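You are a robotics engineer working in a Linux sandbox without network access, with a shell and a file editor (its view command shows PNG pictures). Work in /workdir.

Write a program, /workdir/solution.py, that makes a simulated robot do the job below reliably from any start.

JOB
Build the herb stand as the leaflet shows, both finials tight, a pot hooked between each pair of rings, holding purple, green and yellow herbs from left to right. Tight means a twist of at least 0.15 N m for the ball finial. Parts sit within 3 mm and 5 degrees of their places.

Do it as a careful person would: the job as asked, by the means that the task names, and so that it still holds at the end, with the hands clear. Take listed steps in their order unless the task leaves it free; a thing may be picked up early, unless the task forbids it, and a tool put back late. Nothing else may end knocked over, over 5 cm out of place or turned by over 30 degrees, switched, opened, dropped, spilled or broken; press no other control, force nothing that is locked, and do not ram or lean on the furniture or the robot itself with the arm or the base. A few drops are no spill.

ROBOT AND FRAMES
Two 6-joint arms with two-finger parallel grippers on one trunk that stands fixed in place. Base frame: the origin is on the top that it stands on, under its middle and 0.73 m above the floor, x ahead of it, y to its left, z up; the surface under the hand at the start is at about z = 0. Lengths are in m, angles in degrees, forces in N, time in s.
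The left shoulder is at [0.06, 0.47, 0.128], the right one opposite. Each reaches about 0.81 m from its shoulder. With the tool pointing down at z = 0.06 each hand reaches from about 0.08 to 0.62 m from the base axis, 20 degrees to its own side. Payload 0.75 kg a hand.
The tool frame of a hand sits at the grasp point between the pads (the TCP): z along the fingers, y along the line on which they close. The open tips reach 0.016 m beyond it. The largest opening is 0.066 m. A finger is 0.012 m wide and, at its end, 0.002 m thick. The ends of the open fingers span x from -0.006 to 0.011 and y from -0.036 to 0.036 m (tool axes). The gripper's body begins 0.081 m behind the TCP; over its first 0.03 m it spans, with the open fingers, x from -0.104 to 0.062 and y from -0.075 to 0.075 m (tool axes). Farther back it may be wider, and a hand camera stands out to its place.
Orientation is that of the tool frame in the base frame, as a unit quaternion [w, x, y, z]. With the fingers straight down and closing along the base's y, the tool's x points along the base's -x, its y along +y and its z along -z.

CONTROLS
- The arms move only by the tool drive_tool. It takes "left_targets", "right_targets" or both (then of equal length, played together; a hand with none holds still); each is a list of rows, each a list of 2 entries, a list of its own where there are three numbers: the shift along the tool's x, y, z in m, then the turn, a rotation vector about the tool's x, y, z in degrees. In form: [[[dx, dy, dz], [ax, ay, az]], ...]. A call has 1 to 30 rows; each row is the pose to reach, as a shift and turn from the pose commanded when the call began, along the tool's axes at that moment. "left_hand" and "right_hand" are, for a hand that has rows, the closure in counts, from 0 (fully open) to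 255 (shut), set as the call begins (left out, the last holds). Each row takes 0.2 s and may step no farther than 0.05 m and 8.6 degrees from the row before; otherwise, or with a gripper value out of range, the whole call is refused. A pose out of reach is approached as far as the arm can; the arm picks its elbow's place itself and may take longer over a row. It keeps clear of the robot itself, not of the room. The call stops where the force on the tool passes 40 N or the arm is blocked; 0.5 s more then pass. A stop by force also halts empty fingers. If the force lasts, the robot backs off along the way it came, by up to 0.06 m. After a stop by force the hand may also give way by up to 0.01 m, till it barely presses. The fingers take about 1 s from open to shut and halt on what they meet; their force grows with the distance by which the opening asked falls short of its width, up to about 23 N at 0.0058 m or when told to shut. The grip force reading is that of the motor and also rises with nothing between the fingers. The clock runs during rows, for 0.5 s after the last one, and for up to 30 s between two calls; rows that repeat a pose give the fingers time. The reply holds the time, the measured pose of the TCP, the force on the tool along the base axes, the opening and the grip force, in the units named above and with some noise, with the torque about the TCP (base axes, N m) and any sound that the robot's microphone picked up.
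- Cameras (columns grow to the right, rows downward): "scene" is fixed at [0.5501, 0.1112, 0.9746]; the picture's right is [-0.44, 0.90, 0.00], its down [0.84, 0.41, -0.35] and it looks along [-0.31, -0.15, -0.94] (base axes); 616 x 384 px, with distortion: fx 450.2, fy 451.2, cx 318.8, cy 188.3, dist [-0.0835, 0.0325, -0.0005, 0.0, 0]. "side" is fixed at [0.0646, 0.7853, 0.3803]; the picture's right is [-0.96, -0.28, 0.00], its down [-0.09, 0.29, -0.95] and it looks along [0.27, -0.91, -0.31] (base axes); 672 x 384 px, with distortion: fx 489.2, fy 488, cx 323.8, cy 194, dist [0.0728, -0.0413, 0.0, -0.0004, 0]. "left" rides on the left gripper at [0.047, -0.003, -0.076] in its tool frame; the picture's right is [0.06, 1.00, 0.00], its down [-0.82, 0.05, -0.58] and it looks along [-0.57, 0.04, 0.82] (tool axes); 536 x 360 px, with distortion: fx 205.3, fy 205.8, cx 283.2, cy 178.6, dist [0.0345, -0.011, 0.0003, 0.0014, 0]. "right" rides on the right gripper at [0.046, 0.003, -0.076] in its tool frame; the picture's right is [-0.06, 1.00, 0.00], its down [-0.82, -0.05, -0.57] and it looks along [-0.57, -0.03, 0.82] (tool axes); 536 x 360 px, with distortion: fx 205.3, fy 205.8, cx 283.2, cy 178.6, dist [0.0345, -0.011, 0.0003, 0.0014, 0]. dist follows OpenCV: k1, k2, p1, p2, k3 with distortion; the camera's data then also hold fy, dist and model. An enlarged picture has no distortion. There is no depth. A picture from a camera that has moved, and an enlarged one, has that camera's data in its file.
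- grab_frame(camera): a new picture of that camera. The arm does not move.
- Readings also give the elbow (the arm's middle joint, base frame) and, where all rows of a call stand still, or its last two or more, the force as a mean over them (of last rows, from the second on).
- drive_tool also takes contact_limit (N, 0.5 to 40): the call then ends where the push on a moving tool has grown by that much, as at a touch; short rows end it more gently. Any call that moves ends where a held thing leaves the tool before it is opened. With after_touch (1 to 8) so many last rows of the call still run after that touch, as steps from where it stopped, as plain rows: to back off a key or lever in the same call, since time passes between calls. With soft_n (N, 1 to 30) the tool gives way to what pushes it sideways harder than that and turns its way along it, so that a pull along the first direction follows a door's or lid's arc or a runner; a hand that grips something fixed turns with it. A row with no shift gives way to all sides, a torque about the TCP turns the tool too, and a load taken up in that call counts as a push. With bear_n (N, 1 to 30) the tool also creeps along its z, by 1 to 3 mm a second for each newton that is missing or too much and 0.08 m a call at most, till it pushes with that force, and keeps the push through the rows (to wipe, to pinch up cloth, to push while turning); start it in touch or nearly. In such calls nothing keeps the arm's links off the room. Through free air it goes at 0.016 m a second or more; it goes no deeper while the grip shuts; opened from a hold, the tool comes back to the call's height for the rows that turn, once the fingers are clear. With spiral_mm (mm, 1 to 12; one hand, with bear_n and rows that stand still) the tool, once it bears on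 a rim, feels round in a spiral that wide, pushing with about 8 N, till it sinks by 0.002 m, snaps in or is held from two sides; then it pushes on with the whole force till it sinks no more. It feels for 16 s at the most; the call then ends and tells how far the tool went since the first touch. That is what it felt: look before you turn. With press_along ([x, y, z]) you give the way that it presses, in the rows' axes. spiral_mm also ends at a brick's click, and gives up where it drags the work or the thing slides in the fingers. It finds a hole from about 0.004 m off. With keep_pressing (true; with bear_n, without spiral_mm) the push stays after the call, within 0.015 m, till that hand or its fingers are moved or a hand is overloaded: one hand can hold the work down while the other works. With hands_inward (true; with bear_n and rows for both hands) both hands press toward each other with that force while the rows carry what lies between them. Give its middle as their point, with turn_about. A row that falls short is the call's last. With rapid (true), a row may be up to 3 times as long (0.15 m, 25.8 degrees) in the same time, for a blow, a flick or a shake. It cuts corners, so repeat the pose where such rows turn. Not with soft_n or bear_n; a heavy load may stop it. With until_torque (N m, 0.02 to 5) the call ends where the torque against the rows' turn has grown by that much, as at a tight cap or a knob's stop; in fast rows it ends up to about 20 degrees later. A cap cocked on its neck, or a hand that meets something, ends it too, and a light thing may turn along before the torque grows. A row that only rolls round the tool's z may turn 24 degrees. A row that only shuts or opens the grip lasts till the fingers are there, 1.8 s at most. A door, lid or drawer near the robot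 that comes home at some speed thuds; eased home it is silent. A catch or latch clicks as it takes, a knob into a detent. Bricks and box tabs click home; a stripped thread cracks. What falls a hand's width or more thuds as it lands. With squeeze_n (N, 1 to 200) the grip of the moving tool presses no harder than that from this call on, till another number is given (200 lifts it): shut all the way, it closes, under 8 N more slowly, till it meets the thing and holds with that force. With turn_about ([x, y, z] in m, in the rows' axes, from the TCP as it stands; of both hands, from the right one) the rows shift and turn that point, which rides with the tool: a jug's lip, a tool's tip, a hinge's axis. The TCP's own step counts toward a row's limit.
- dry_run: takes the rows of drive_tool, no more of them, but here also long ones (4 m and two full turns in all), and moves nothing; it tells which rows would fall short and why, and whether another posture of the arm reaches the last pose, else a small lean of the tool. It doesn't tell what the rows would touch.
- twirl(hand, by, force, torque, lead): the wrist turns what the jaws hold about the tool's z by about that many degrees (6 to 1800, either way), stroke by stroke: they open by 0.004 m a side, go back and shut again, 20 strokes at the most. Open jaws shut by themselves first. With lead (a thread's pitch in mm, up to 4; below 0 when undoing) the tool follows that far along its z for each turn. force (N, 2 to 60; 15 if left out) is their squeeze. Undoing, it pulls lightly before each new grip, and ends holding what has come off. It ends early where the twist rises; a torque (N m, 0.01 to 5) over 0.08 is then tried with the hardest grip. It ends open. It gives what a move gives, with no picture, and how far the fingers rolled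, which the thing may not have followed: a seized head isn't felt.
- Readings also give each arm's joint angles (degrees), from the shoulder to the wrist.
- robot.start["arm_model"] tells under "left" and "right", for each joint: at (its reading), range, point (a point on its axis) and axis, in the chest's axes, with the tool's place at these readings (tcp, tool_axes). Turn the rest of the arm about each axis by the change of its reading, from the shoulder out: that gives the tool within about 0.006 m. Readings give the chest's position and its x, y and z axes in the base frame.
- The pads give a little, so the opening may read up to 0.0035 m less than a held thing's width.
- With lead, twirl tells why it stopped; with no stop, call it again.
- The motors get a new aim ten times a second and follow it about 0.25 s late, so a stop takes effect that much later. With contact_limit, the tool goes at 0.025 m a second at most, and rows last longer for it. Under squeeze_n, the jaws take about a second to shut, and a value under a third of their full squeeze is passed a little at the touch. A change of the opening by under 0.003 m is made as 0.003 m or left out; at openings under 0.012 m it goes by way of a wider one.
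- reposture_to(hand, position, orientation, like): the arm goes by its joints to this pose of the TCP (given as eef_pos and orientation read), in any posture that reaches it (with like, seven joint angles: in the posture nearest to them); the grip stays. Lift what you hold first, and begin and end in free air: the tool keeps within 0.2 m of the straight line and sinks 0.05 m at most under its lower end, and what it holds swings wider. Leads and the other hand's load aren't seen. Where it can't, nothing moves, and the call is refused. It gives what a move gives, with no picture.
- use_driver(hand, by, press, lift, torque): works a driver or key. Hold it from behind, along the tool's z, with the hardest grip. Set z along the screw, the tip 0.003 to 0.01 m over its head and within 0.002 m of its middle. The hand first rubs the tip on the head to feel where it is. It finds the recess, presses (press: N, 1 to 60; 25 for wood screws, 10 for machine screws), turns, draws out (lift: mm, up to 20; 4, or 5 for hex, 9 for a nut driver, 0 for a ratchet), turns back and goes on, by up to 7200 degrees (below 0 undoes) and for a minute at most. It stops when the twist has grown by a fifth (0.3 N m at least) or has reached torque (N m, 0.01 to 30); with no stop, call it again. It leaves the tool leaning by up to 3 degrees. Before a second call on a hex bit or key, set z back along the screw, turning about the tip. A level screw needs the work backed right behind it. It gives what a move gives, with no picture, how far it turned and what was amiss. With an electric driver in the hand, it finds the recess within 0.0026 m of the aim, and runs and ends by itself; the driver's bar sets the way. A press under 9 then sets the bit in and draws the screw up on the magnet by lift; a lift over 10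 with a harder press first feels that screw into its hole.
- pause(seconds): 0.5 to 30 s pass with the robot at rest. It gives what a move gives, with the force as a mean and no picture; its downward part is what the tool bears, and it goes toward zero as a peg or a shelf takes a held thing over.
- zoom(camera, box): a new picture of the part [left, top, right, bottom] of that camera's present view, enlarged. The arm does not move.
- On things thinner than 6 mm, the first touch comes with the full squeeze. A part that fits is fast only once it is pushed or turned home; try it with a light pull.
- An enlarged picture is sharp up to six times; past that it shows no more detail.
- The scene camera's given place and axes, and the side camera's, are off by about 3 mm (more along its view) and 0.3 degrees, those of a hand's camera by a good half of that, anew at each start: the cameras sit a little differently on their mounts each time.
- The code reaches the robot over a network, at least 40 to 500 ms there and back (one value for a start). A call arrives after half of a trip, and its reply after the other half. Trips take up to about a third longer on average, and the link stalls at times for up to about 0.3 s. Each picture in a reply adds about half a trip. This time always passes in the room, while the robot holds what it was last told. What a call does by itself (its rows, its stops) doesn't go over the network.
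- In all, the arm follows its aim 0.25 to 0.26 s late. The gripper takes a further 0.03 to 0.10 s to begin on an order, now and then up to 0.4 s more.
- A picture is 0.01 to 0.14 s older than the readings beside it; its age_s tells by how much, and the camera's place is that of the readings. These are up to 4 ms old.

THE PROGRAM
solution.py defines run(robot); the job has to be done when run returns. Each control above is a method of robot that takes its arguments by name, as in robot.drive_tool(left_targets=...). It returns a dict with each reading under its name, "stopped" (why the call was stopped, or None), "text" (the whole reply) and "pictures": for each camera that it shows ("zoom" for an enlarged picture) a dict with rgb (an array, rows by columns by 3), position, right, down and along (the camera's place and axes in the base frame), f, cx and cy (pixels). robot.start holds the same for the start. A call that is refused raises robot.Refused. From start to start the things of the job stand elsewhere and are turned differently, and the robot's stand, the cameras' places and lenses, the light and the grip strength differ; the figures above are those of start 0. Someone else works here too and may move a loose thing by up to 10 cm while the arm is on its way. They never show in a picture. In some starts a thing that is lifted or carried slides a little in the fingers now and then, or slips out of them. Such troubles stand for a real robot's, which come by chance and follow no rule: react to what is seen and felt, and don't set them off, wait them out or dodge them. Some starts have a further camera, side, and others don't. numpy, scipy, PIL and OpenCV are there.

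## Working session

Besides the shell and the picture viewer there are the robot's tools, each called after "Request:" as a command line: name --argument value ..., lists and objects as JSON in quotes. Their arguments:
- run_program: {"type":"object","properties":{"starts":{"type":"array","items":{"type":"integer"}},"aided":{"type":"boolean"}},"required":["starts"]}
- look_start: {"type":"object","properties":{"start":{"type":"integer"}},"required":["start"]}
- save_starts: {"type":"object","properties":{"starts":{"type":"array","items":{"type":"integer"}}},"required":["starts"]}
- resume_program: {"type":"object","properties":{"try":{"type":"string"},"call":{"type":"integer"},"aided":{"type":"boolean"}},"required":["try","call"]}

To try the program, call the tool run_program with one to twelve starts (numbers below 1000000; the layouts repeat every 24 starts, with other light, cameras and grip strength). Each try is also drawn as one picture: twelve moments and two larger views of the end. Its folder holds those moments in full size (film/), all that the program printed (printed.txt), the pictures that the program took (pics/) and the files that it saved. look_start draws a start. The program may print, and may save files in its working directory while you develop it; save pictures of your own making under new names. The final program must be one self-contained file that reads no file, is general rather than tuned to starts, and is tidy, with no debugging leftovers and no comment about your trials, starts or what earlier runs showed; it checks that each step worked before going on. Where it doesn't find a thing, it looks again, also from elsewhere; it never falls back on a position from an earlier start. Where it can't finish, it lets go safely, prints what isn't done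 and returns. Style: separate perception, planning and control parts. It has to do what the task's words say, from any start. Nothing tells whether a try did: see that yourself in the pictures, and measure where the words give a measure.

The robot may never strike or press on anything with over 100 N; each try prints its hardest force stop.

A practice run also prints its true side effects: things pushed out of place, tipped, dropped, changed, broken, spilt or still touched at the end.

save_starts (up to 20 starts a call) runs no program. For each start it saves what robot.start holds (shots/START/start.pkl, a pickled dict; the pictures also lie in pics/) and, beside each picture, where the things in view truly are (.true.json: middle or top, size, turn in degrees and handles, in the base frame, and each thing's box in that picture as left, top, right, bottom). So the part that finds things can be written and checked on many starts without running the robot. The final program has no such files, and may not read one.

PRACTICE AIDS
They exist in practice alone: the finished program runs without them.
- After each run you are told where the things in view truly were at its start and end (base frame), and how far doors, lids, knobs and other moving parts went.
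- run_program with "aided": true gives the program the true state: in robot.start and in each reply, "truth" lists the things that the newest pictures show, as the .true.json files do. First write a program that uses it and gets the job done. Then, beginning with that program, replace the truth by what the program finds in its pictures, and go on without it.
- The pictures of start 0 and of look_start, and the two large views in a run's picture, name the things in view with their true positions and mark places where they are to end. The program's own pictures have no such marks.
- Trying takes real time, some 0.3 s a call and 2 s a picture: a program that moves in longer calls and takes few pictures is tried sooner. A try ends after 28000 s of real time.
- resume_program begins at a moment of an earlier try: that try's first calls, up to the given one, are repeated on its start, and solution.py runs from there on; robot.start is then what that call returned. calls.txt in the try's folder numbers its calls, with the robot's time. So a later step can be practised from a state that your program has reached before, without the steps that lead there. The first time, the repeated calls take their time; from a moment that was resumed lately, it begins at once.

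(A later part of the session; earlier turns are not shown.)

```bash
cd /workdir; ls; wc -l src/*.py dev/*.py; cat conf.json 2>/dev/null; cat dev/conf.json 2>/dev/null; cat build.sh
```

```text
build.sh
dev
ed.py
m.png
mont.py
pics
runs
shots
solution.py
src
src_old
start0
v
    99 src/a_basics.py
   199 src/b_solids.py
    66 src/c_kin.py
   218 src/d_world.py
   273 src/e_fit.py
   270 src/f_eyes.py
   265 src/g_plan.py
   168 src/h_ctrl.py
    90 src/i_job.py
   224 src/j_job.py
    68 dev/ba.py
    81 dev/ba2.py
    62 dev/ba3.py
     7 dev/common.py
    45 dev/dimfit.py
    57 dev/fing.py
    49 dev/geo.py
   126 dev/harness.py
    35 dev/kin1.py
    45 dev/lib0.py
    12 dev/moves.py
    10 dev/pic.py
    12 dev/replay.py
    22 dev/script.py
    26 dev/script_main.py
    32 dev/smoke.py
    18 dev/t1.py
     2 dev/t10.py
    28 dev/t11.py
     8 dev/t12.py
     9 dev/t13.py
    27 dev/t2.py
    17 dev/t3.py
    23 dev/t4.py
    19 dev/t5.py
    16 dev/t6.py
     9 dev/t7.py
    17 dev/t8.py
    18 dev/t9.py
    15 dev/x_parts.py
    12 dev/x_slot.py
  2799 total
{"last":13}
#!/bin/bash
cd /workdir
if [ "$1" = final ]; then cat src/*.py > solution.py; else cat src/*.py dev/harness.py > solution.py; fi
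python3 -c "import ast;ast.parse(open('/workdir/solution.py').read())" && wc -l solution.py
```

```bash
cd /workdir; cat src/a_*.py src/b_*.py
```

```text
"""Builds the herb stand of the leaflet with two arms.

Parts of this file, in order: rigid-body helpers, the shapes of the things, perception,
planning, control, and the steps of the job.
"""
import contextlib
import itertools
import math

import cv2
import numpy as np
from scipy.spatial import ConvexHull
from scipy.spatial.transform import Rotation

# ======================================================================================
# Rigid-body helpers
# ======================================================================================

MM = 0.001
DEG = math.pi / 180
X, Y, Z = np.eye(3)
HANDS = ("left", "right")
SIDE = {"left": 1.0, "right": -1.0}
OTHER = {"left": "right", "right": "left"}
DOWN = np.diag([-1.0, 1.0, -1.0])


def unit(v):
    v = np.asarray(v, float)
    return v / np.maximum(np.linalg.norm(v, axis=-1, keepdims=True), 1e-12)


def turn(axis, degrees):
    return Rotation.from_rotvec(unit(axis) * degrees * DEG).as_matrix()


def rotvec(rotation):
    return Rotation.from_matrix(rotation).as_rotvec()


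def pose(position=(0, 0, 0), rotation=None):
    t = np.eye(4)
    t[:3, 3] = position
    if rotation is not None:
        t[:3, :3] = rotation
    return t


def inverse(t):
    return pose(-t[:3, :3].T @ t[:3, 3], t[:3, :3].T)


def apply(t, points):
    return np.asarray(points, float) @ t[:3, :3].T + t[:3, 3]


def shifted(t, shift):
    return pose(t[:3, 3] + shift, t[:3, :3])


def nudge(t, twist):
    """The pose t after a small shift and turn, both given in its own axes."""
    return t @ pose(twist[:3], Rotation.from_rotvec(twist[3:]).as_matrix())


def twist_to(a, b):
    """The twist for which nudge(a, twist) is b."""
    d = inverse(a) @ b
    return np.concatenate([d[:3, 3], rotvec(d[:3, :3])])


def apart(a, b):
    """Distance in m and angle in degrees between two poses."""
    d = twist_to(a, b)
    return float(np.linalg.norm(d[:3])), float(np.linalg.norm(d[3:]) / DEG)


def angle_between(a, b):
    return math.acos(float(np.clip(unit(a) @ unit(b), -1, 1))) / DEG


def heading(v):
    return math.atan2(v[1], v[0]) / DEG


def wrap(degrees, period=360.0):
    return (degrees + period / 2) % period - period / 2


def spread(shift_mm, turn_deg):
    """A covariance of a pose from standard deviations along and about its own axes."""
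    s = np.concatenate([np.broadcast_to(shift_mm, 3) * MM, np.broadcast_to(turn_deg, 3) * DEG])
    return np.diag(s ** 2)


def pointing_down(yaw=0.0, lean=0.0):
    """Tool axes for fingers that point down, leant toward the camera's side, then yawed."""
    return turn(Z, yaw) @ turn(Y, lean) @ DOWN

# ======================================================================================
# Shapes of the things, as unions of convex solids (mm)
# ======================================================================================

BLACK, BROWN, WHITE, PINE, STEEL, BRASS, RIM, HOLLOW, CLAY, LEAF, PAPER, PALE, UNKNOWN = range(13)


class Solid:
    """The convex hull of some points, given in mm."""

    def __init__(self, points, tone, shown=True):
        self.points, self.tone, self.shown = np.asarray(points, float) * MM, tone, shown
        hull = ConvexHull(self.points)
        keys = np.round(hull.equations * [1, 1, 1, 10], 4) + 0.0
        _, first, face = np.unique(keys, axis=0, return_index=True, return_inverse=True)
        self.planes, face = hull.equations[first], face.ravel()
        ends, faces = [], []
        for i, (corners, neighbours) in enumerate(zip(hull.simplices, hull.neighbors)):
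            for k, j in enumerate(neighbours):
                if i < j and face[i] != face[j]:
                    ends.append(np.delete(corners, k))
                    faces.append((face[i], face[j]))
        self.ends, self.faces = np.array(ends), np.array(faces)
        self.triangles = self.points[hull.simplices]
        self.low, self.high = self.points.min(0), self.points.max(0)


class Shape:
    """Solids that move as one; richness scales how many points of its outline are looked at."""

    def __init__(self, solids, richness=1):
        self.solids, self.richness = solids, richness
        self.centres = np.array([s.points.mean(0) for s in solids])
        self.radii = np.array([np.linalg.norm(s.points - c, axis=1).max() for s, c in zip(solids, self.centres)])
        self.tones = np.array([s.tone for s in solids])
        self.planes = np.concatenate([s.planes for s in solids])
        first = np.cumsum([0] + [len(s.planes) for s in solids])
        self.edge_faces = np.concatenate([s.faces + n for s, n in zip(solids, first)])
        self.edge_ends = np.concatenate([s.points[s.ends] for s in solids])
        self.edge_solid = np.concatenate([np.full(len(s.ends), k) for k, s in enumerate(solids)])
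        self.edge_shown = np.array([s.shown for s in solids])[self.edge_solid]
        self.points = np.concatenate([s.points for s in solids])
        self.low, self.high = self.points.min(0), self.points.max(0)
        self.middle = (self.low + self.high) / 2

    def skin(self, spacing):
        """Points spread over the surface, about that far apart."""
        points = []
        for a, b, c in np.concatenate([s.triangles for s in self.solids]):
            n = int(np.ptp([a, b, c], axis=0).max() / spacing * 2) + 1
            i, j = np.array([(i, j) for i in range(n + 1) for j in range(n + 1 - i)]).T / n
            points.append(a + np.outer(i, b - a) + np.outer(j, c - a))
        points = np.concatenate([self.points] + points)
        return points[np.unique(np.round(points / spacing), axis=0, return_index=True)[1]]


def box(x, y, half_x, half_y, bottom, top, bevel=0.0):
    """Corner points of a box, with its edges bevelled if so wished."""
    middle, half = np.array([x, y, (bottom + top) / 2]), np.array([half_x, half_y, (top - bottom) / 2])
    signs = np.array(list(itertools.product((-1, 1), repeat=3)))
    if not bevel:
        return middle + signs * half
    return np.concatenate([middle + signs * (half - bevel * (1 - axis)) for axis in np.eye(3)])


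def lathe(profile, axis=2, at=(0, 0, 0), sides=24):
    """Points of a turned shape; the profile lists (radius, place along the axis)."""
    a = np.arange(sides) * 2 * math.pi / sides
    rings = np.concatenate([np.c_[r * np.cos(a), r * np.sin(a), np.full(sides, float(h))] for r, h in profile])
    return np.roll(rings, axis - 2, axis=1) + at



def strip(profile, half_width):
    """Points of a profile in x and z, drawn out along y."""
    return np.array([(x, s * half_width, z) for x, z in profile for s in (1, -1)], float)


def hidden(points):
    """A solid that only blocks the view and the way."""
    return Solid(points, UNKNOWN, shown=False)


BOTH = (1, -1)
BOARD_TOP, FOOT_TOP = 8.0, 28.0
SOCKET_X, SOCKET_Y, SOCKET_TOP, SLOT_X, SLOT_TOP = 25.0, 145.0, 56.0, -40.0, 40.0
HOLDER_X, HOLDER_Y, HOLDER_TOP, PLATE_HOLDER_X, BEARER_TOP = 80.0, 225.0, 33.0, 115.0, 17.9
COLLAR_TOP, SHOULDER, STUD_TOP, EYE_HEIGHT = 69.0, 130.0, 156.0, 16.0
RINGS, POT_PLACES = (14, 74, 102), (88.0, 0.0, -88.0)
POT_RIM, HOOK_X, HOOK_UNDERSIDE, BALL_MIDDLE = 58.2, 37.5, 78.8, 23.0

TABLE = Shape([Solid(box(300, 0, 330, 545, -30, 0), PINE, shown=False)])
WALLS = Shape([hidden(box(300, s * 640, 600, 52, -30, 900)) for s in BOTH])
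PLINTHS = Shape([hidden(lathe([(56, 0), (56, 60), (40, 130)], sides=10)),
                 hidden(np.concatenate([lathe([(28, 120)], sides=8), lathe([(70, 700)], at=(-240, 0, 0), sides=8)]))]
                + [hidden(lathe(profile, at=(60, s * 470, 0), sides=10)) for s in BOTH
                   for profile in ([(112, 0), (112, 18)], [(68, 0), (68, 85), (58, 220)])]
                + [hidden(box(-60, s * 470, 70, 62, 0, 60)) for s in BOTH])
BOARD = Shape([Solid(box(-20, 0, 155, 360, BOARD_TOP - 0.3, BOARD_TOP), WHITE),
               Solid(box(PLATE_HOLDER_X, 0, 12.2, 34.9, 7, 19.9), PINE), hidden(box(PLATE_HOLDER_X, 0, 5.5, 34.95, 7, 19.95))]
              + [Solid(box(HOLDER_X, s * HOLDER_Y, 19.9, 19.9, 7, HOLDER_TOP), PINE) for s in BOTH]
              + [hidden(box(HOLDER_X, s * HOLDER_Y, 9, 9, 30, HOLDER_TOP + 0.05)) for s in BOTH]
              + [Solid(box(-124.8, s * 44, 44.8, 5, 7, BEARER_TOP), PINE) for s in BOTH], richness=2)
FOOT = Shape([Solid(box(0, 0, 60, 175, 8.2, FOOT_TOP, 2.4), BROWN)]
             + [Solid(box(*wall, FOOT_TOP - 0.3, SLOT_TOP, 0.5), BLACK) for s in BOTH
                for wall in ((SLOT_X + s * 6.6, 0, 3, 49.9), (SLOT_X, s * 46.9, 4.1, 3))]
             + [Solid(box(SOCKET_X, s * SOCKET_Y, 22, 22, 27, FOOT_TOP + 0.35), BLACK) for s in BOTH]
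             + [Solid(box(SOCKET_X, s * SOCKET_Y, 12.55, 12.55, 26, SOCKET_TOP, 0.4), BLACK) for s in BOTH], richness=3)
LEAFLET = Shape([Solid(strip([(-96.5, 2), (-94, 0), (58, 263), (55.5, 265)], 210), PAPER),
                 hidden(strip([(-85, 0), (96, 0), (48, 235)], 185))])
POST = Shape([Solid(box(0, 0, 7, 7, 0, SHOULDER - 0.5, 0.5), BLACK), Solid(box(0, 0, 10.9, 10.9, 65.5, COLLAR_TOP), BLACK),
              Solid(lathe([(3.8, 120), (3.8, STUD_TOP - 0.8), (2.8, STUD_TOP + 0.2)], sides=16), STEEL)])
PLATE = Shape([Solid(box(0, 0, 3, 43, 0, 36, 0.6), BLACK)])
SQUARE_RAIL = Shape([Solid(box(0, 0, 6, 134, -7.2, 7.2), BLACK)]
                    + [Solid(box(*wall, -7.9, 7.9), BLACK) for s, t in itertools.product(BOTH, BOTH)
                       for wall in ((t * 9.8, s * SOCKET_Y, 2.15, 11.95), (0, s * SOCKET_Y + t * 9.8, 11.95, 2.15))], richness=2)
ROUND_RAIL = Shape([Solid(lathe([(5.9, -136), (5.9, 136)], axis=1), BLACK)]
                   + [Solid(lathe([(11, -8), (11, 8)], at=(0, s * SOCKET_Y, 0)), BLACK) for s in BOTH]
                   + [Solid(lathe([(6, -2), (7.8, -0.7), (7.8, 0.7), (6, 2)], 1, (0, s * y, 0), 16), BRASS)
                      for s in BOTH for y in RINGS], richness=2)
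FINIAL = Shape([Solid(lathe([(11.2, 0), (9.1, 13)]), BLACK),
                Solid(lathe([(9.1, 13), (13.5, 18.1), (14, 27.7), (11.4, 33.3), (6.4, 36.4), (0.5, 37)]), BLACK)])
POT = Shape([Solid(lathe([(20.5, 0), (27.8, POT_RIM - 1.5)]), STEEL),
             Solid(lathe([(28.4, POT_RIM - 1.5), (28.4, POT_RIM)], sides=32), RIM),
             Solid(lathe([(25, POT_RIM - 1), (25, POT_RIM + 0.05)], sides=32), HOLLOW)]
            + [Solid(strip(profile, 9.9), STEEL) for profile in (
                [(28.1, 1.5), (30.9, 1.5), (30.9, 79), (28.1, 79)], [(28.1, 79), (31, 82.1), (44, 82.1), (46.8, 79)],
                [(46.8, 79), (44, 79), (44, 67), (46.8, 67)], [(44, 67), (46.8, 67), (49.4, 63.7), (47.2, 62.7)])])
HERB = Shape([Solid(lathe([(16.3, 0), (22.2, 47)]), CLAY),
              Solid(lathe([(19, 48), (21.5, 65), (20.5, 83), (12, 98), (2, 103)], sides=12), LEAF)])

# The gripper in tool axes; a finger is given from its pad's face.
BLADE = np.array([(7.75, 0.15, 17.1), (7.75, 1.8, 17.1), (-2.15, 0.15, 17.1), (-2.15, 1.8, 17.1), (-24.5, 6.1, -48.4),
                  (-23.5, 16.1, -48.4), (19.1, 7.5, -38.4), (19.1, 25.1, -38.4)])
KNUCKLE = np.concatenate([lathe([(11.5, 4), (11.5, 27)], 1, (21.5, 0, -56), 8), box(2, 18, 28, 10, -81, -58)])
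FINGERS = {s: Shape([Solid(BLADE * [1, s, 1], BLACK), hidden(KNUCKLE * [1, s, 1])]) for s in BOTH}
PALM = Shape([hidden(box(0, 0, 36, 72, -100, -81)), hidden(box(0, 0, 30, 32, -215, -100)),
              hidden(strip([(-104, -120), (-88, -96), (-30, -125), (-30, -155), (-70, -150)], 26)),
              hidden(strip([(64, -76), (34, -96), (30, -125), (66, -100)], 22))])
UPPER_ARM = Shape([hidden(box(0, 0, 45, 35, -20, 340))])
FOREARM = Shape([hidden(box(0, 0, 32, 38, -30, 325))])
PAD_X, FINGER_TIP, WIDEST = 2.8 * MM, 17.1 * MM, 66 * MM


class Grasp:
    """Where the tool is in a thing's axes when it holds the thing; sizes are given in mm."""

    def __init__(self, point, closing, approach, depth, width, opening, lean=0.0, cost=0.0, centred=False):
        """The pads meet at the point, which lies that deep beyond the TCP; the tool leans about the closing line."""
        axes = np.column_stack([np.cross(closing, approach), closing, approach]) @ turn(Y, lean)
        self.point = np.array([0 if centred else PAD_X, 0, depth * MM])
        self.tool = pose(np.array(point) * MM - axes @ self.point, axes)
        self.width, self.opening, self.lean, self.cost = width * MM, opening * MM, lean, cost


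class Kind:
    """A sort of part: its shape, the ways it rests, its symmetry, and how it may be held."""

    def __init__(self, name, shape, hues, rests, spins, grasps, keys):
        """A rest is a turn from upright, and the step and range of the headings that look different."""
        self.name, self.shape, self.hues, self.grasps = name, shape, hues, grasps
        self.rests = [pose(-Z * (shape.points @ r[2]).min(), r) for r, _, _ in rests]
        self.headings = [np.arange(0, span, step) for _, step, span in rests]
        self.spins = np.array([pose(rotation=turn(Z, 360 * k / spins)) for k in range(spins)])
        self.round = spins > 4
        self.keys = np.array(keys, float) * MM
        self.skin = shape.skin(7 * MM)


def leans(most, step=15):
    return range(-most, most + 1, step)


def wall_grasps():
    """Grasps of a pot's wall, one finger inside and one outside, away from the hook."""
    for around, side, lean in itertools.product(range(90, 271, 30), BOTH, leans(30)):
        axes = turn(Z, around) @ turn(Y, 6)
        yield Grasp(turn(Z, around) @ [24.6, 0, POT_RIM - 10], side * axes[:, 0], -axes[:, 2], 7, 3, 24, lean)


UPRIGHT = np.eye(3)
EYES = [(0, s * SOCKET_Y, 0) for s in BOTH]
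FOOT_KIND = Kind("foot", FOOT, {BROWN: "brown"}, [(UPRIGHT, 6, 180)], 1, [], [(0, 0, 0)])
POSTS = Kind("post", POST, {BLACK: "dark"}, [(UPRIGHT, 45, 90), (turn(Y, 85.5), 6, 360), (turn(Y, 93.2), 6, 360)], 4,
             [Grasp((0, 0, 95), Y, -Z, 6, 14, 36, a, max(0, -a) / 30) for a in leans(60)], box(0, 0, 7, 7, 0, 0)[::2])
PLATES = Kind("name plate", PLATE, {BLACK: "dark"}, [(UPRIGHT, 8, 180), (turn(Y, 90), 10, 360)], 2,
              [Grasp((0, 0, 28), X, -Z, 9, 6, 28, a) for a in leans(45)], [(0, s * 43, 0) for s in BOTH])
SQUARE_RAILS = Kind("square rail", SQUARE_RAIL, {BLACK: "dark"}, [(UPRIGHT, 2, 180)], 2,
                    [Grasp((0, 0, 0), X, -Z, 10, 12, 34, a) for a in leans(40, 10)], EYES)
ROUND_RAILS = Kind("round rail", ROUND_RAIL, {BLACK: "dark", BRASS: "brass"}, [(UPRIGHT, 2, 180)], 2,
                   [Grasp((0, 0, 0), turn(Y, roll) @ X, turn(Y, roll) @ -Z, 9, 12, 34, a, abs(roll) / 60)
                    for a in leans(40, 10) for roll in (0, -12, 12, -24, 24)], EYES)
FINIALS = Kind("finial", FINIAL, {BLACK: "dark"}, [(UPRIGHT, 360, 360), (turn(Y, 87), 30, 360)], 24,
               [Grasp((0, 0, BALL_MIDDLE), Y, -Z, 8, 27.5, 46, a, centred=True) for a in leans(90)], [(0, 0, 0)])
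POTS = Kind("pot", POT, {HOLLOW: "grey"}, [(UPRIGHT, 360, 360)], 1,
            list(wall_grasps()), [(HOOK_X, s * 10, 65) for s in BOTH])
HERBS = Kind("herb", HERB, {CLAY: "dark", LEAF: "leaf"}, [(UPRIGHT, 360, 360), (turn(Y, 86), 20, 360)], 24,
             [Grasp((0, 0, 74), Y, -Z, 6, 40, 64, a) for a in leans(90)], [(0, 0, 0)])
RAILS = (SQUARE_RAILS, ROUND_RAILS)
```

```bash
cd /workdir; cat src/c_*.py src/d_*.py
```

```text
# ======================================================================================
# The model of the arms and of the workplace
# ======================================================================================

def about_z(a):
    c, s, o = np.cos(a), np.sin(a), np.zeros_like(a)
    return np.stack([c, -s, o, s, c, o, o, o, o + 1], -1).reshape(np.shape(a) + (3, 3))


def about_y(a):
    c, s, o = np.cos(a), np.sin(a), np.zeros_like(a)
    return np.stack([c, o, s, o, o + 1, o, -s, o, c], -1).reshape(np.shape(a) + (3, 3))


class Kinematics:
    """One arm: waist, shoulder, elbow and a spherical wrist. Joint angles are in degrees."""

    USED = [0, 1, 3, 4, 5, 6]

    def __init__(self, model, chest):
        points = np.array(model["point"], float)
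        upper = points[3] - points[1]
        self.shoulder = points[1] + np.array(chest, float)
        self.sense = float(np.sign(model["axis"][0][2]))
        self.upper = float(np.linalg.norm(upper))
        self.fore = float(np.linalg.norm(points[5] - points[3]))
        self.hand = float(np.linalg.norm(np.array(model["tcp"]) - points[5]))
        outward = about_z(self.sense * model["at"][0] * DEG) @ X
        self.crook = math.atan2(upper @ outward, upper[2]) - model["at"][1] * DEG
        self.limits = np.array(model["range"], float)[self.USED]
        self.limits[2, 0] = self.crook / DEG + 10

    def links(self, q):
        """Elbow, wrist and tool pose for joint angles (one set or many)."""
        q = np.asarray(q, float) * DEG
        waist = about_z(self.sense * q[..., 0])
        elbow = self.shoulder + self.upper * (waist @ about_y(q[..., 1] + self.crook))[..., 2]
        forearm = waist @ about_y(q[..., 1] + q[..., 2])
        wrist = elbow + self.fore * forearm[..., 2]
        axes = forearm @ about_z(self.sense * q[..., 3]) @ about_y(q[..., 4]) @ about_z(self.sense * q[..., 5])
        tool = np.zeros(q.shape[:-1] + (4, 4))
        tool[..., :3, :3], tool[..., :3, 3], tool[..., 3, 3] = axes, wrist + self.hand * axes[..., 2], 1
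        return elbow, wrist, tool

    def forward(self, q):
        return self.links(q)[2]

    def solve(self, tool):
        """Joint angles for tool poses, elbow up and wrist not flipped; see slack for whether they hold."""
        axes = tool[..., :3, :3]
        to = tool[..., :3, 3] - self.hand * axes[..., 2] - self.shoulder
        azimuth = np.arctan2(to[..., 1], to[..., 0])
        span = np.linalg.norm(to, axis=-1)
        bend = np.arccos(np.clip((span ** 2 - self.upper ** 2 - self.fore ** 2) / (2 * self.upper * self.fore), -1, 1))
        lean = np.arccos(to[..., 2] / span) - np.arctan2(self.fore * np.sin(bend), self.upper + self.fore * np.cos(bend))
        w = np.swapaxes(about_z(azimuth) @ about_y(lean + bend), -1, -2) @ axes
        roll, pitch = np.arctan2(w[..., 1, 2], w[..., 0, 2]), np.arccos(np.clip(w[..., 2, 2], -1, 1))
        spin = np.arctan2(w[..., 2, 1], -w[..., 2, 0])
        return np.stack([self.sense * azimuth, lean - self.crook, bend + self.crook,
                         self.sense * roll, pitch, self.sense * spin], -1) / DEG

    def slack(self, q):
        """Degrees left to the nearest joint limit or to the straight wrist; below zero if past it."""
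        room = np.minimum(q - self.limits[:, 0], self.limits[:, 1] - q).min(-1)
        return np.minimum(room, np.minimum(q[..., 4] - 15, 110 - np.abs(q[..., 3])))


class Node:
    """A pose to be estimated: a hand, a camera or a thing, perhaps riding on another."""

    margin = 0.0

    def __init__(self, local, cov=None, parent=None, shape=None):
        self.local, self.cov, self.parent, self.shape = local.copy(), cov, parent, shape

    @property
    def world(self):
        return self.local if self.parent is None else self.parent.world @ self.local

    def chain(self):
        return [self] + (self.parent.chain() if self.parent else [])

    def doubt(self, frame, shift_mm, turn_deg):
        """Sets the uncertainty, given along and about the axes of some frame in the world."""
        t = inverse(self.world) @ frame
        carry = np.block([[t[:3, :3], np.cross(t[:3, 3], t[:3, :3].T).T], [np.zeros((3, 3)), t[:3, :3]]])
        self.cov = carry @ spread(shift_mm, turn_deg) @ carry.T


class Part(Node):
    """A loose thing. It rides on a hand while it is held."""

    def __init__(self, kind, local):
        super().__init__(local, shape=kind.shape)
        self.kind, self.colour, self.bloom, self.seat, self.grasp = kind, None, None, None, None

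    @property
    def name(self):
        return f"{self.colour} {self.kind.name}" if self.colour else self.kind.name

    @property
    def middle(self):
        return apply(self.world, self.shape.middle)

    def corners(self, margin=0.012):
        """The corners of a box round the part, in the world."""
        half = (self.shape.high - self.shape.low) / 2 + margin
        return apply(self.world, self.shape.middle + half * box(0, 0, 1, 1, -1, 1))

    def ride_on(self, parent):
        world = self.world
        self.parent, self.local = parent, world if parent is None else inverse(parent.world) @ world

    def doubt_in_hand(self, scale=1.0):
        """Uncertainty of a held thing: it may have slid and turned between the pads."""
        loose = 0.7 if self.kind in (POSTS, PLATES, *RAILS) else 2.0
        self.doubt(self.parent.world @ pose(self.grasp.point), np.array([1.5, 0.5 * loose, 1.5]) * scale, np.array([loose, 3, loose]) * scale)
        if self.kind is ROUND_RAILS:
            self.cov[4, 4] += (3 * DEG * scale) ** 2
        if self.kind.round:
            self.cov[5] = self.cov[:, 5] = 0

    def doubt_on_floor(self, shift_mm, turn_deg, rocking=1.0):
        """Uncertainty of a thing at rest: it may have slid and turned, but hardly risen or tipped."""
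        self.doubt(pose(self.middle), (shift_mm, shift_mm, 0.3 * rocking), (0.3 * rocking, 0.3 * rocking, turn_deg))
        if self.kind is ROUND_RAILS:
            self.cov[4, 4] += (6 * DEG) ** 2
        if self.kind.round:
            self.cov[5] = self.cov[:, 5] = 0


def camera_pose(picture):
    u, _, vt = np.linalg.svd(np.column_stack([picture["right"], picture["down"], picture["along"]]))
    return pose(picture["position"], u @ vt)


def tool_pose(reply, hand):
    w, x, y, z = reply[f"{hand}_orientation"]
    return pose(reply[f"{hand}_eef_pos"], Rotation.from_quat([x, y, z, w]).as_matrix())


class Limb:
    """Where an arm truly is. Its readings are corrected by errors that are learnt from its camera.

    The errors are an offset for each joint, a shift of the base, a shift of the tool, and a
    small rest that holds only near the posture in which it was seen.
    """

    PRIOR = np.concatenate([[1.2, 0.6, 0.6, 3.0, 1.8, 2.2], np.array([7, 7, 2, 1, 1, 1]) * MM,
                            np.full(3, 0.8 * MM), np.full(3, 0.16 * DEG)])

    def __init__(self, name, start):
        self.name = name
        self.kin = Kinematics(start["arm_model"][name], start["chest position"])
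        self.error, self.cov = np.zeros(18), np.diag(self.PRIOR ** 2)
        self.read = tool_pose(start, name)
        self.given_mount = inverse(self.read) @ camera_pose(start["pictures"][name])
        self.mount_count = 1
        self.hand = Node(self.read, shape=PALM)
        self.camera = Node(self.given_mount, spread((1.1, 1.1, 2.5), 0.15), self.hand)
        self.fingers = {s: Node(np.eye(4), parent=self.hand, shape=FINGERS[s]) for s in BOTH}
        self.links = [Node(np.eye(4), shape=UPPER_ARM), Node(np.eye(4), shape=FOREARM)]
        for body in self.bodies:
            body.margin = 0.025
        self.held = None
        self.note(self.read, start[f"{name}_finger_gap"])

    @property
    def bodies(self):
        return [self.hand, *self.fingers.values(), *self.links]

    def note(self, read, gap=None):
        """Takes in new readings."""
        distance, angle = apart(self.read, read)
        fade = np.ones(18)
        fade[12:] = math.exp(-distance / 0.25 - angle / 50)
        self.error, self.cov = self.error * fade, self.cov * np.outer(fade, fade) + np.diag((1 - fade ** 2) * self.PRIOR ** 2)
        self.read, self.q = read, self.kin.solve(read)
        if gap is not None:
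            self.gap = gap
        self._refresh()

    def note_camera(self, given):
        """Takes in the place that a picture gives for the camera, which is finer and newer than the readings."""
        if self.mount_count < 25:
            self.mount_count += 1
            self.given_mount = nudge(self.given_mount, twist_to(self.given_mount, inverse(self.read) @ given) / self.mount_count)
        self.note(given @ inverse(self.given_mount))

    def _offset(self, error):
        return nudge(pose(error[9:12]), error[12:])

    def true_pose(self, q, error=None):
        """The true tool pose for joint readings (one set or many)."""
        error = self.error if error is None else error
        return pose(error[6:9]) @ self.kin.forward(q + error[:6]) @ self._offset(error)

    def joints_for(self, tool):
        """The joint readings at which the tool truly has this pose (one or many)."""
        return self.kin.solve(pose(-self.error[6:9]) @ tool @ inverse(self._offset(self.error))) - self.error[:6]

    def elbow_and_wrist(self, q):
        elbow, wrist, _ = self.kin.links(q + self.error[:6])
        return elbow + self.error[6:9], wrist + self.error[6:9]

    def _refresh(self):
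        self.hand.local = self.true_pose(self.q)
        steps = np.diag(self.PRIOR * 1e-3)
        self.gain = np.array([twist_to(self.hand.local, self.true_pose(self.q, self.error + s)) / s.sum() for s in steps]).T
        self.hand.cov = self.gain @ self.cov @ self.gain.T + spread(0.15, 0.03)
        for s, finger in self.fingers.items():
            finger.local = pose(Y * s * self.gap / 2)
        joints = [self.kin.shoulder + self.error[6:9], *self.elbow_and_wrist(self.q)]
        across = unit(np.cross(Z, joints[2] - joints[0]))
        for link, a, b in zip(self.links, joints, joints[1:]):
            link.local = pose(a, np.column_stack([np.cross(across, unit(b - a)), across, unit(b - a)]))

    def learn(self, seen, cov):
        """Takes in the hand's pose as fitted to a picture, with the covariance that is left."""
        self._refresh()
        weight = self.cov @ self.gain.T @ np.linalg.inv(self.hand.cov)
        self.error = self.error + weight @ twist_to(self.hand.local, seen)
        self.cov = self.cov - weight @ (self.hand.cov - cov) @ weight.T
        self.error[12:] += twist_to(self.true_pose(self.q), seen)
        self._refresh()


def cast(origin, rays, bodies):
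    """Distance to, and tone of, the first thing that each ray meets."""
    best = np.full(len(rays), np.inf)
    tone = np.full(len(rays), PALE)
    for body in bodies:
        back = inverse(body.world)
        o, d = apply(back, origin), rays @ back[:3, :3].T
        shape = body.shape
        to = shape.centres - o
        along = d @ to.T
        near = (np.sum(to * to, 1) - along ** 2 < shape.radii ** 2) & (along > -shape.radii)
        for k in np.flatnonzero(near.any(0)):
            which = np.flatnonzero(near[:, k])
            planes = shape.solids[k].planes
            slope = d[which] @ planes[:, :3].T
            slope[np.abs(slope) < 1e-12] = 1e-12
            t = -(planes[:, :3] @ o + planes[:, 3]) / slope
            enter = np.where(slope < 0, t, -np.inf).max(1)
            leave = np.where(slope > 0, t, np.inf).min(1)
            hit = (enter < leave) & (enter > 0) & (enter < best[which])
            best[which[hit]] = enter[hit]
            tone[which[hit]] = shape.solids[k].tone
    return best, tone


class World:
    """What is known to stand where. The work board, once found, anchors all other places."""

    def __init__(self, start):
        self.limbs = {hand: Limb(hand, start) for hand in HANDS}
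        self.table, self.plinths = Node(np.eye(4), shape=TABLE), Node(np.eye(4), shape=PLINTHS)
        self.walls = Node(np.eye(4), shape=WALLS)
        self.board = self.foot = self.leaflet = None
        self.parts = []

    def things(self, but=()):
        """The table and all that is on it, or in a hand."""
        known = [self.table, self.plinths, self.board, self.foot, self.leaflet] + self.parts
        return [b for b in known if b is not None and b not in but]

    def bodies(self, but=()):
        return self.things(but) + [b for limb in self.limbs.values() for b in limb.bodies]

    def of_kind(self, kind):
        return [p for p in self.parts if p.kind is kind]

    def floor(self, point, kind):
        """The height of what a thing of this kind rests on at that place."""
        if self.board is None:
            return BOARD_TOP * MM
        for body, top in ((self.foot, FOOT_TOP), (self.board, BOARD_TOP)):
            x, y, _ = at = apply(inverse(body.world), point)
            slab = body.shape.solids[0]
            if np.all(at[:2] > slab.low[:2] - 0.008) and np.all(at[:2] < slab.high[:2] + 0.008):
                on_bearers = kind in RAILS and -0.172 < x < -0.078 and abs(y) < 0.1
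                return (BEARER_TOP - 1.5 if on_bearers else top) * MM
        return 0.0
```

```bash
cd /workdir; cat src/e_*.py
```

```text
# ======================================================================================
# Perception: pictures, and fitting the outlines of known shapes to them
# ======================================================================================

TONE_COLOURS = np.array([[32, 30, 30], [140, 82, 55], [185, 182, 180], [200, 165, 112], [140, 138, 140], [175, 125, 45],
                         [190, 190, 192], [110, 110, 112], [70, 52, 40], [70, 75, 50], [190, 187, 185],
                         [150, 140, 135], [0, 0, 0]], float)
EDGE_NOISE = 0.7
ROUGHNESS = np.where(np.arange(UNKNOWN + 1) == LEAF, 1.6, 0.1) * MM


def contrast_tables():
    """For each tone against each other: the step in log colour, its direction, and whether it may go either way."""
    step = np.log(TONE_COLOURS[None] + 14) - np.log(TONE_COLOURS[:, None] + 14)
    size, way, either = np.linalg.norm(step, axis=2), unit(step), np.zeros(step.shape[:2], bool)
    for bright, other in itertools.product((STEEL, RIM), (WHITE, STEEL, HOLLOW, PAPER, PALE)):
        if (bright, other) != (RIM, HOLLOW):
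            for pair in ((bright, other), (other, bright)):
                either[pair], size[pair], way[pair] = True, 0.6, unit([1, 1, 1])
    size[UNKNOWN] = size[:, UNKNOWN] = size[[BROWN, WHITE, PINE, BRASS], PALE] = size[STEEL, STEEL] = 0
    size[PAPER, [PALE, WHITE]] = 0
    size[np.ix_([BLACK, CLAY, LEAF], [BLACK, CLAY, LEAF])] = 0
    return size, way, either


CONTRAST, CONTRAST_WAY, EITHER_WAY = contrast_tables()


class View:
    """A picture together with the node of the camera that took it."""

    def __init__(self, picture, camera):
        self.rgb = np.asarray(picture["rgb"], np.float32)
        self.camera = camera
        self.f = np.array([picture["f"], picture.get("fy", picture["f"])], float)
        self.centre = np.array([picture["cx"], picture["cy"]], float)
        self.dist = np.array(picture.get("dist", np.zeros(5)), float)
        self.size = np.array(self.rgb.shape[1::-1], float)
        self.smooth = cv2.GaussianBlur(self.rgb, (0, 0), 0.6)

    def project(self, points):
        """Pixels of points in the world, and their depths."""
        p = apply(inverse(self.camera.world), points)
        depth = p[..., 2]
        xy = np.clip(p[..., :2] / np.maximum(depth, 1e-4)[..., None], -1.9, 1.9)
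        x, y = xy[..., 0], xy[..., 1]
        k1, k2, p1, p2, k3 = self.dist
        r2 = np.minimum(x * x + y * y, 3.2)
        gain = 1 + r2 * (k1 + r2 * (k2 + r2 * k3))
        bent = np.stack([x * gain + 2 * p1 * x * y + p2 * (r2 + 2 * x * x),
                         y * gain + p1 * (r2 + 2 * y * y) + 2 * p2 * x * y], -1)
        return bent * self.f + self.centre, depth

    def inside(self, pixels, margin=0.0):
        return np.all((pixels >= margin) & (pixels <= self.size - 1 - margin), axis=-1)

    def ray(self, pixel):
        """The direction in the world in which a pixel looks."""
        k = np.array([[self.f[0], 0, self.centre[0]], [0, self.f[1], self.centre[1]], [0, 0, 1]])
        xy = cv2.undistortPoints(np.array(pixel, float).reshape(-1, 1, 2), k, self.dist)[:, 0]
        rays = unit(np.c_[xy, np.ones(len(xy))]) @ self.camera.world[:3, :3].T
        return rays.reshape(np.shape(pixel)[:-1] + (3,))

    def sample(self, pixels, image=None):
        grid = np.asarray(pixels, np.float32)
        flat = grid.reshape(-1, 2)
        flat = np.concatenate([flat, np.zeros((-len(flat) % 512, 2), np.float32)]).reshape(-1, 512, 2)
        image = self.smooth if image is None else image
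        got = cv2.remap(image, flat, None, cv2.INTER_LINEAR, borderMode=cv2.BORDER_REPLICATE)
        return got.reshape((-1,) + image.shape[2:])[:grid.size // 2].reshape(grid.shape[:-1] + image.shape[2:])


class Outline:
    """Points on the outlines that a view should show, with the contrast expected at each."""

    def __init__(self, view, bodies, watched, spacing=4.0, most=260):
        self.view = view
        eye = view.camera.world[:3, 3]
        found = [self._silhouette(body, eye, spacing, most) for body in watched]
        self.bodies = list(watched)
        self.owner = np.concatenate([np.full(len(f[0]), k) for k, f in enumerate(found)])
        self.points, self.outward, self.tone = (np.concatenate(a) for a in zip(*found))
        world, outward = self._world()
        reach = np.linalg.norm(world - eye, axis=1)
        step = outward * (reach * 1.5 / view.f[0])[:, None]
        n = len(world)
        rays = unit(np.concatenate([world - 0.25 * step, world + step, world + 2.2 * step]) - eye)
        depth, tone = cast(eye, rays, bodies)
        beyond = tone[n:2 * n]
        keep = (depth[:n] > reach - 0.006) & (tone[:n] == self.tone) & (depth[n:2 * n] > reach - 0.004)
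        keep &= (beyond == tone[2 * n:]) & (CONTRAST[self.tone, beyond] > 0)
        self.beyond, self.slop = beyond, np.hypot(1, ROUGHNESS[self.tone] * view.f[0] / reach / EDGE_NOISE)
        self._select(keep)

    def _select(self, keep):
        for name in ("owner", "points", "outward", "tone", "beyond", "slop"):
            setattr(self, name, getattr(self, name)[keep])

    def _silhouette(self, body, eye, spacing, most):
        shape, world = body.shape, body.world
        o = apply(inverse(world), eye)
        front = shape.planes[:, :3] @ o + shape.planes[:, 3] > 0
        edges = np.flatnonzero((front[shape.edge_faces[:, 0]] != front[shape.edge_faces[:, 1]]) & shape.edge_shown)
        a, b = shape.edge_ends[edges, 0], shape.edge_ends[edges, 1]
        near = np.maximum(np.minimum(np.linalg.norm(a - o, axis=1), np.linalg.norm(b - o, axis=1)), 0.05)
        near = np.minimum(near, np.maximum(np.linalg.norm((a + b) / 2 - o, axis=1), 0.05))
        count = np.linalg.norm(np.cross(b - a, unit((a + b) / 2 - o)), axis=1) / near * self.view.f[0] / spacing
        total = np.concatenate([[0], np.cumsum(np.minimum(count, 600))])
        marks = np.arange(0.5, total[-1])
        k = np.searchsorted(total, marks) - 1
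        share = (marks - total[k]) / (total[k + 1] - total[k])
        points = a[k] + (b - a)[k] * share[:, None]
        pixels, depth = self.view.project(apply(world, points))
        seen = np.flatnonzero((depth > 0.02) & self.view.inside(pixels, 3))
        seen = seen[np.linspace(0, len(seen) - 1, min(len(seen), most * shape.richness)).astype(int)]
        k, points = k[seen], points[seen]
        solid = shape.edge_solid[edges[k]]
        outward = unit(np.cross(a[k] - o, b[k] - o))
        outward *= np.sign(np.sum(outward * (points - shape.centres[solid]), 1))[:, None]
        return points, outward, shape.tones[solid]

    def _world(self):
        points, outward = np.zeros_like(self.points), np.zeros_like(self.points)
        for k, body in enumerate(self.bodies):
            mine, world = self.owner == k, body.world
            points[mine] = apply(world, self.points[mine])
            outward[mine] = self.outward[mine] @ world[:3, :3].T
        return points, outward

    def linearise(self, free):
        """Pixels, normals, and how each point moves along its normal with each free node's twist."""
        world, outward = self._world()
        pixels, depth = self.view.project(world)
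        eps = 1e-5
        flow = np.stack([(self.view.project(world + eps * axis)[0] - pixels) / eps for axis in np.eye(3)], -1)
        along = np.cross(outward, world - self.view.camera.world[:3, 3])
        tangent = unit(np.einsum("nij,nj->ni", flow, along))
        normal = np.c_[tangent[:, 1], -tangent[:, 0]]
        normal *= np.sign(np.einsum("ni,nij,nj->n", normal, flow, outward))[:, None]
        gain = np.einsum("ni,nij->nj", normal, flow)
        jacobian = np.zeros((len(world), 6 * len(free)))
        carriers = self.view.camera.chain()
        for k, node in enumerate(free):
            moves = np.array([float(node in b.chain()) for b in self.bodies]) - float(node in carriers)
            t = node.world
            block = np.c_[gain @ t[:3, :3], np.cross(world - t[:3, 3], gain) @ t[:3, :3]]
            jacobian[:, 6 * k:6 * k + 6] = block * moves[self.owner][:, None]
        return pixels, normal, jacobian

    def profiles(self, pixels, normal, reach):
        """Along each normal, in half pixels: the slope of the colour, and how like an outline it is."""
        offsets = np.arange(-2 * reach - 2, 2 * reach + 3) * 0.5
        spots = pixels[:, None] + normal[:, None] * offsets[None, :, None]
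        side = np.c_[normal[:, 1], -normal[:, 0]][:, None] * 0.8
        colour = (self.view.sample(spots + side) + self.view.sample(spots - side)) / 2
        way = CONTRAST_WAY[self.tone, self.beyond]
        slope = np.einsum("nkc,nc->nk", colour[:, 3:-1] - colour[:, 1:-3], way)
        logs = np.log(colour + 14)
        jump = np.einsum("nkc,nc->nk", logs[:, 4:] - logs[:, :-4], way)
        either = EITHER_WAY[self.tone, self.beyond]
        slope[either], jump[either] = np.abs(slope[either]), np.abs(jump[either])
        like = np.clip(jump / (0.36 * CONTRAST[self.tone, self.beyond])[:, None], 0, 1.0)
        return slope, like * self.view.inside(spots[:, 2:-2], 1)


class Fit:
    """Adjusts the free nodes until the watched shapes' outlines lie on the edges in the views."""

    def __init__(self, views, bodies, free, watched=None):
        self.views, self.bodies, self.free = views, bodies, free
        self.watched = [b for b in (bodies if watched is None else watched) if b.shape.edge_shown.any()]
        self.start = [n.local.copy() for n in free]
        self.prior = np.zeros((6 * len(free),) * 2)
        for k, node in enumerate(free):
            self.prior[6 * k:6 * k + 6, 6 * k:6 * k + 6] = node.cov + 1e-14 * np.eye(6)
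        self.cov = self.prior
        self.matched, self.expected = {}, {}

    def _offset(self):
        return np.concatenate([twist_to(s, n.local) for s, n in zip(self.start, self.free)])

    def _move(self, step):
        for k, node in enumerate(self.free):
            node.local = nudge(node.local, step[6 * k:6 * k + 6])

    def _outlines(self, spacing):
        outlines = [Outline(v, self.bodies, self.watched, spacing) for v in self.views]
        return [o for o in outlines if len(o.points)]

    def search(self, width=1.0, reach=36, draws=1500):
        """A coarse random search within the prior, for a start that is many pixels off."""
        rng = np.random.default_rng(0)
        jacobians, likes = [], []
        for outline in self._outlines(7.0):
            pixels, normal, jacobian = outline.linearise(self.free)
            jacobians.append(jacobian)
            likes.append(outline.profiles(pixels, normal, reach)[1])
        if not jacobians:
            return self
        jacobian, like = np.concatenate(jacobians).astype(np.float32), np.concatenate(likes).astype(np.float32)
        rows = np.arange(len(like))[None] * like.shape[1]
        offset, precision = self._offset(), np.linalg.inv(self.prior)
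        mean, cov = np.zeros(len(offset)), self.prior * width ** 2
        for _ in range(7):
            blur = np.clip(0.3 * math.sqrt(np.median(np.sum(jacobian @ cov * jacobian, 1))), 0.7, 6)
            wide = cv2.dilate(like, np.ones((1, 2 * int(blur) + 1), np.uint8))
            wide = cv2.GaussianBlur(wide, (int(12 * blur) | 1, 1), 2 * blur)
            steps = mean + rng.standard_normal((draws, len(mean))) @ np.linalg.cholesky(cov + 1e-14 * np.eye(len(mean))).T
            steps[0] = mean
            index = np.clip(2 * (steps.astype(np.float32) @ jacobian.T + reach) + 0.5, 0, like.shape[1] - 1).astype(int)
            total = steps + offset
            score = wide.ravel()[rows + index].sum(1) - 0.7 * np.sum(total @ precision * total, 1)
            elite = steps[np.argsort(-score)[:draws // 30]]
            mean, cov = elite.mean(0), 1.5 * np.cov(elite.T) + 0.02 * cov
        self._move(mean)
        return self

    def refine(self, reaches=(6, 4, 3, 2)):
        precision = np.linalg.inv(self.prior)
        for round_, reach in enumerate(reaches):
            if round_ != len(reaches) - 1 or round_ == 0:
                outlines = self._outlines(4.0)
            if not outlines:
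                return self
            parts = [self._measure(o, reach) for o in outlines]
            jacobian, miss, trust = (np.concatenate(a) for a in zip(*parts))
            offset = self._offset()
            step = np.zeros(len(offset))
            for limit in np.geomspace(reach + 1, max(0.45 * reach, 1.2), 5):
                left = miss - jacobian @ step
                weight = trust * np.clip(1 - (left / limit) ** 2, 0, 1) ** 2 / EDGE_NOISE ** 2
                information = jacobian.T @ (jacobian * weight[:, None]) + precision
                step = np.linalg.solve(information, jacobian.T @ (weight * miss) - precision @ offset)
            self._move(step)
        self.cov = np.linalg.inv(information)
        self.left, self.trust, self.outlines = miss - jacobian @ step, trust, outlines
        good = (trust > 0.25) & (np.abs(self.left) < 1.2)
        owner = np.concatenate([o.owner for o in outlines])
        self.expected = {b: int(np.sum(owner == k)) for k, b in enumerate(self.watched)}
        self.matched = {b: int(np.sum(good[owner == k])) for k, b in enumerate(self.watched)}
        return self

    def _measure(self, outline, reach):
        pixels, normal, jacobian = outline.linearise(self.free)
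        slope, like = outline.profiles(pixels, normal, reach + 1)
        offsets = np.arange(-2 * reach - 2, 2 * reach + 3) * 0.5
        peak = np.zeros(slope.shape, bool)
        peak[:, 1:-1] = (slope[:, 1:-1] >= slope[:, :-2]) & (slope[:, 1:-1] > slope[:, 2:])
        merit = peak * like * np.sqrt(np.maximum(slope, 0)) * np.exp(-0.5 * (offsets / (reach + 1)) ** 2)
        k = np.clip(merit.argmax(1), 1, len(offsets) - 2)
        n = np.arange(len(k))
        before, at, after = slope[n, k - 1], slope[n, k], slope[n, k + 1]
        fine = np.clip(0.5 * (before - after) / np.minimum(before - 2 * at + after, -1e-6), -1, 1)
        return jacobian / outline.slop[:, None], (offsets[k] + 0.5 * fine) / outline.slop, like[n, k] * (merit[n, k] > 0)

    def share(self, bodies=None):
        """The part of the expected outline that was found."""
        bodies = self.watched if bodies is None else bodies
        expected = sum(self.expected.get(b, 0) for b in bodies)
        return sum(self.matched.get(b, 0) for b in bodies) / max(expected, 1)

    def merit(self, body):
        """Outline points found, less a part of those that were missed."""
        return 1.7 * self.matched.get(body, 0) - 0.7 * self.expected.get(body, 0)

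    def cov_of(self, node):
        k = 6 * self.free.index(node)
        return self.cov[k:k + 6, k:k + 6]

    def undo(self):
        for node, start in zip(self.free, self.start):
            node.local = start.copy()
```

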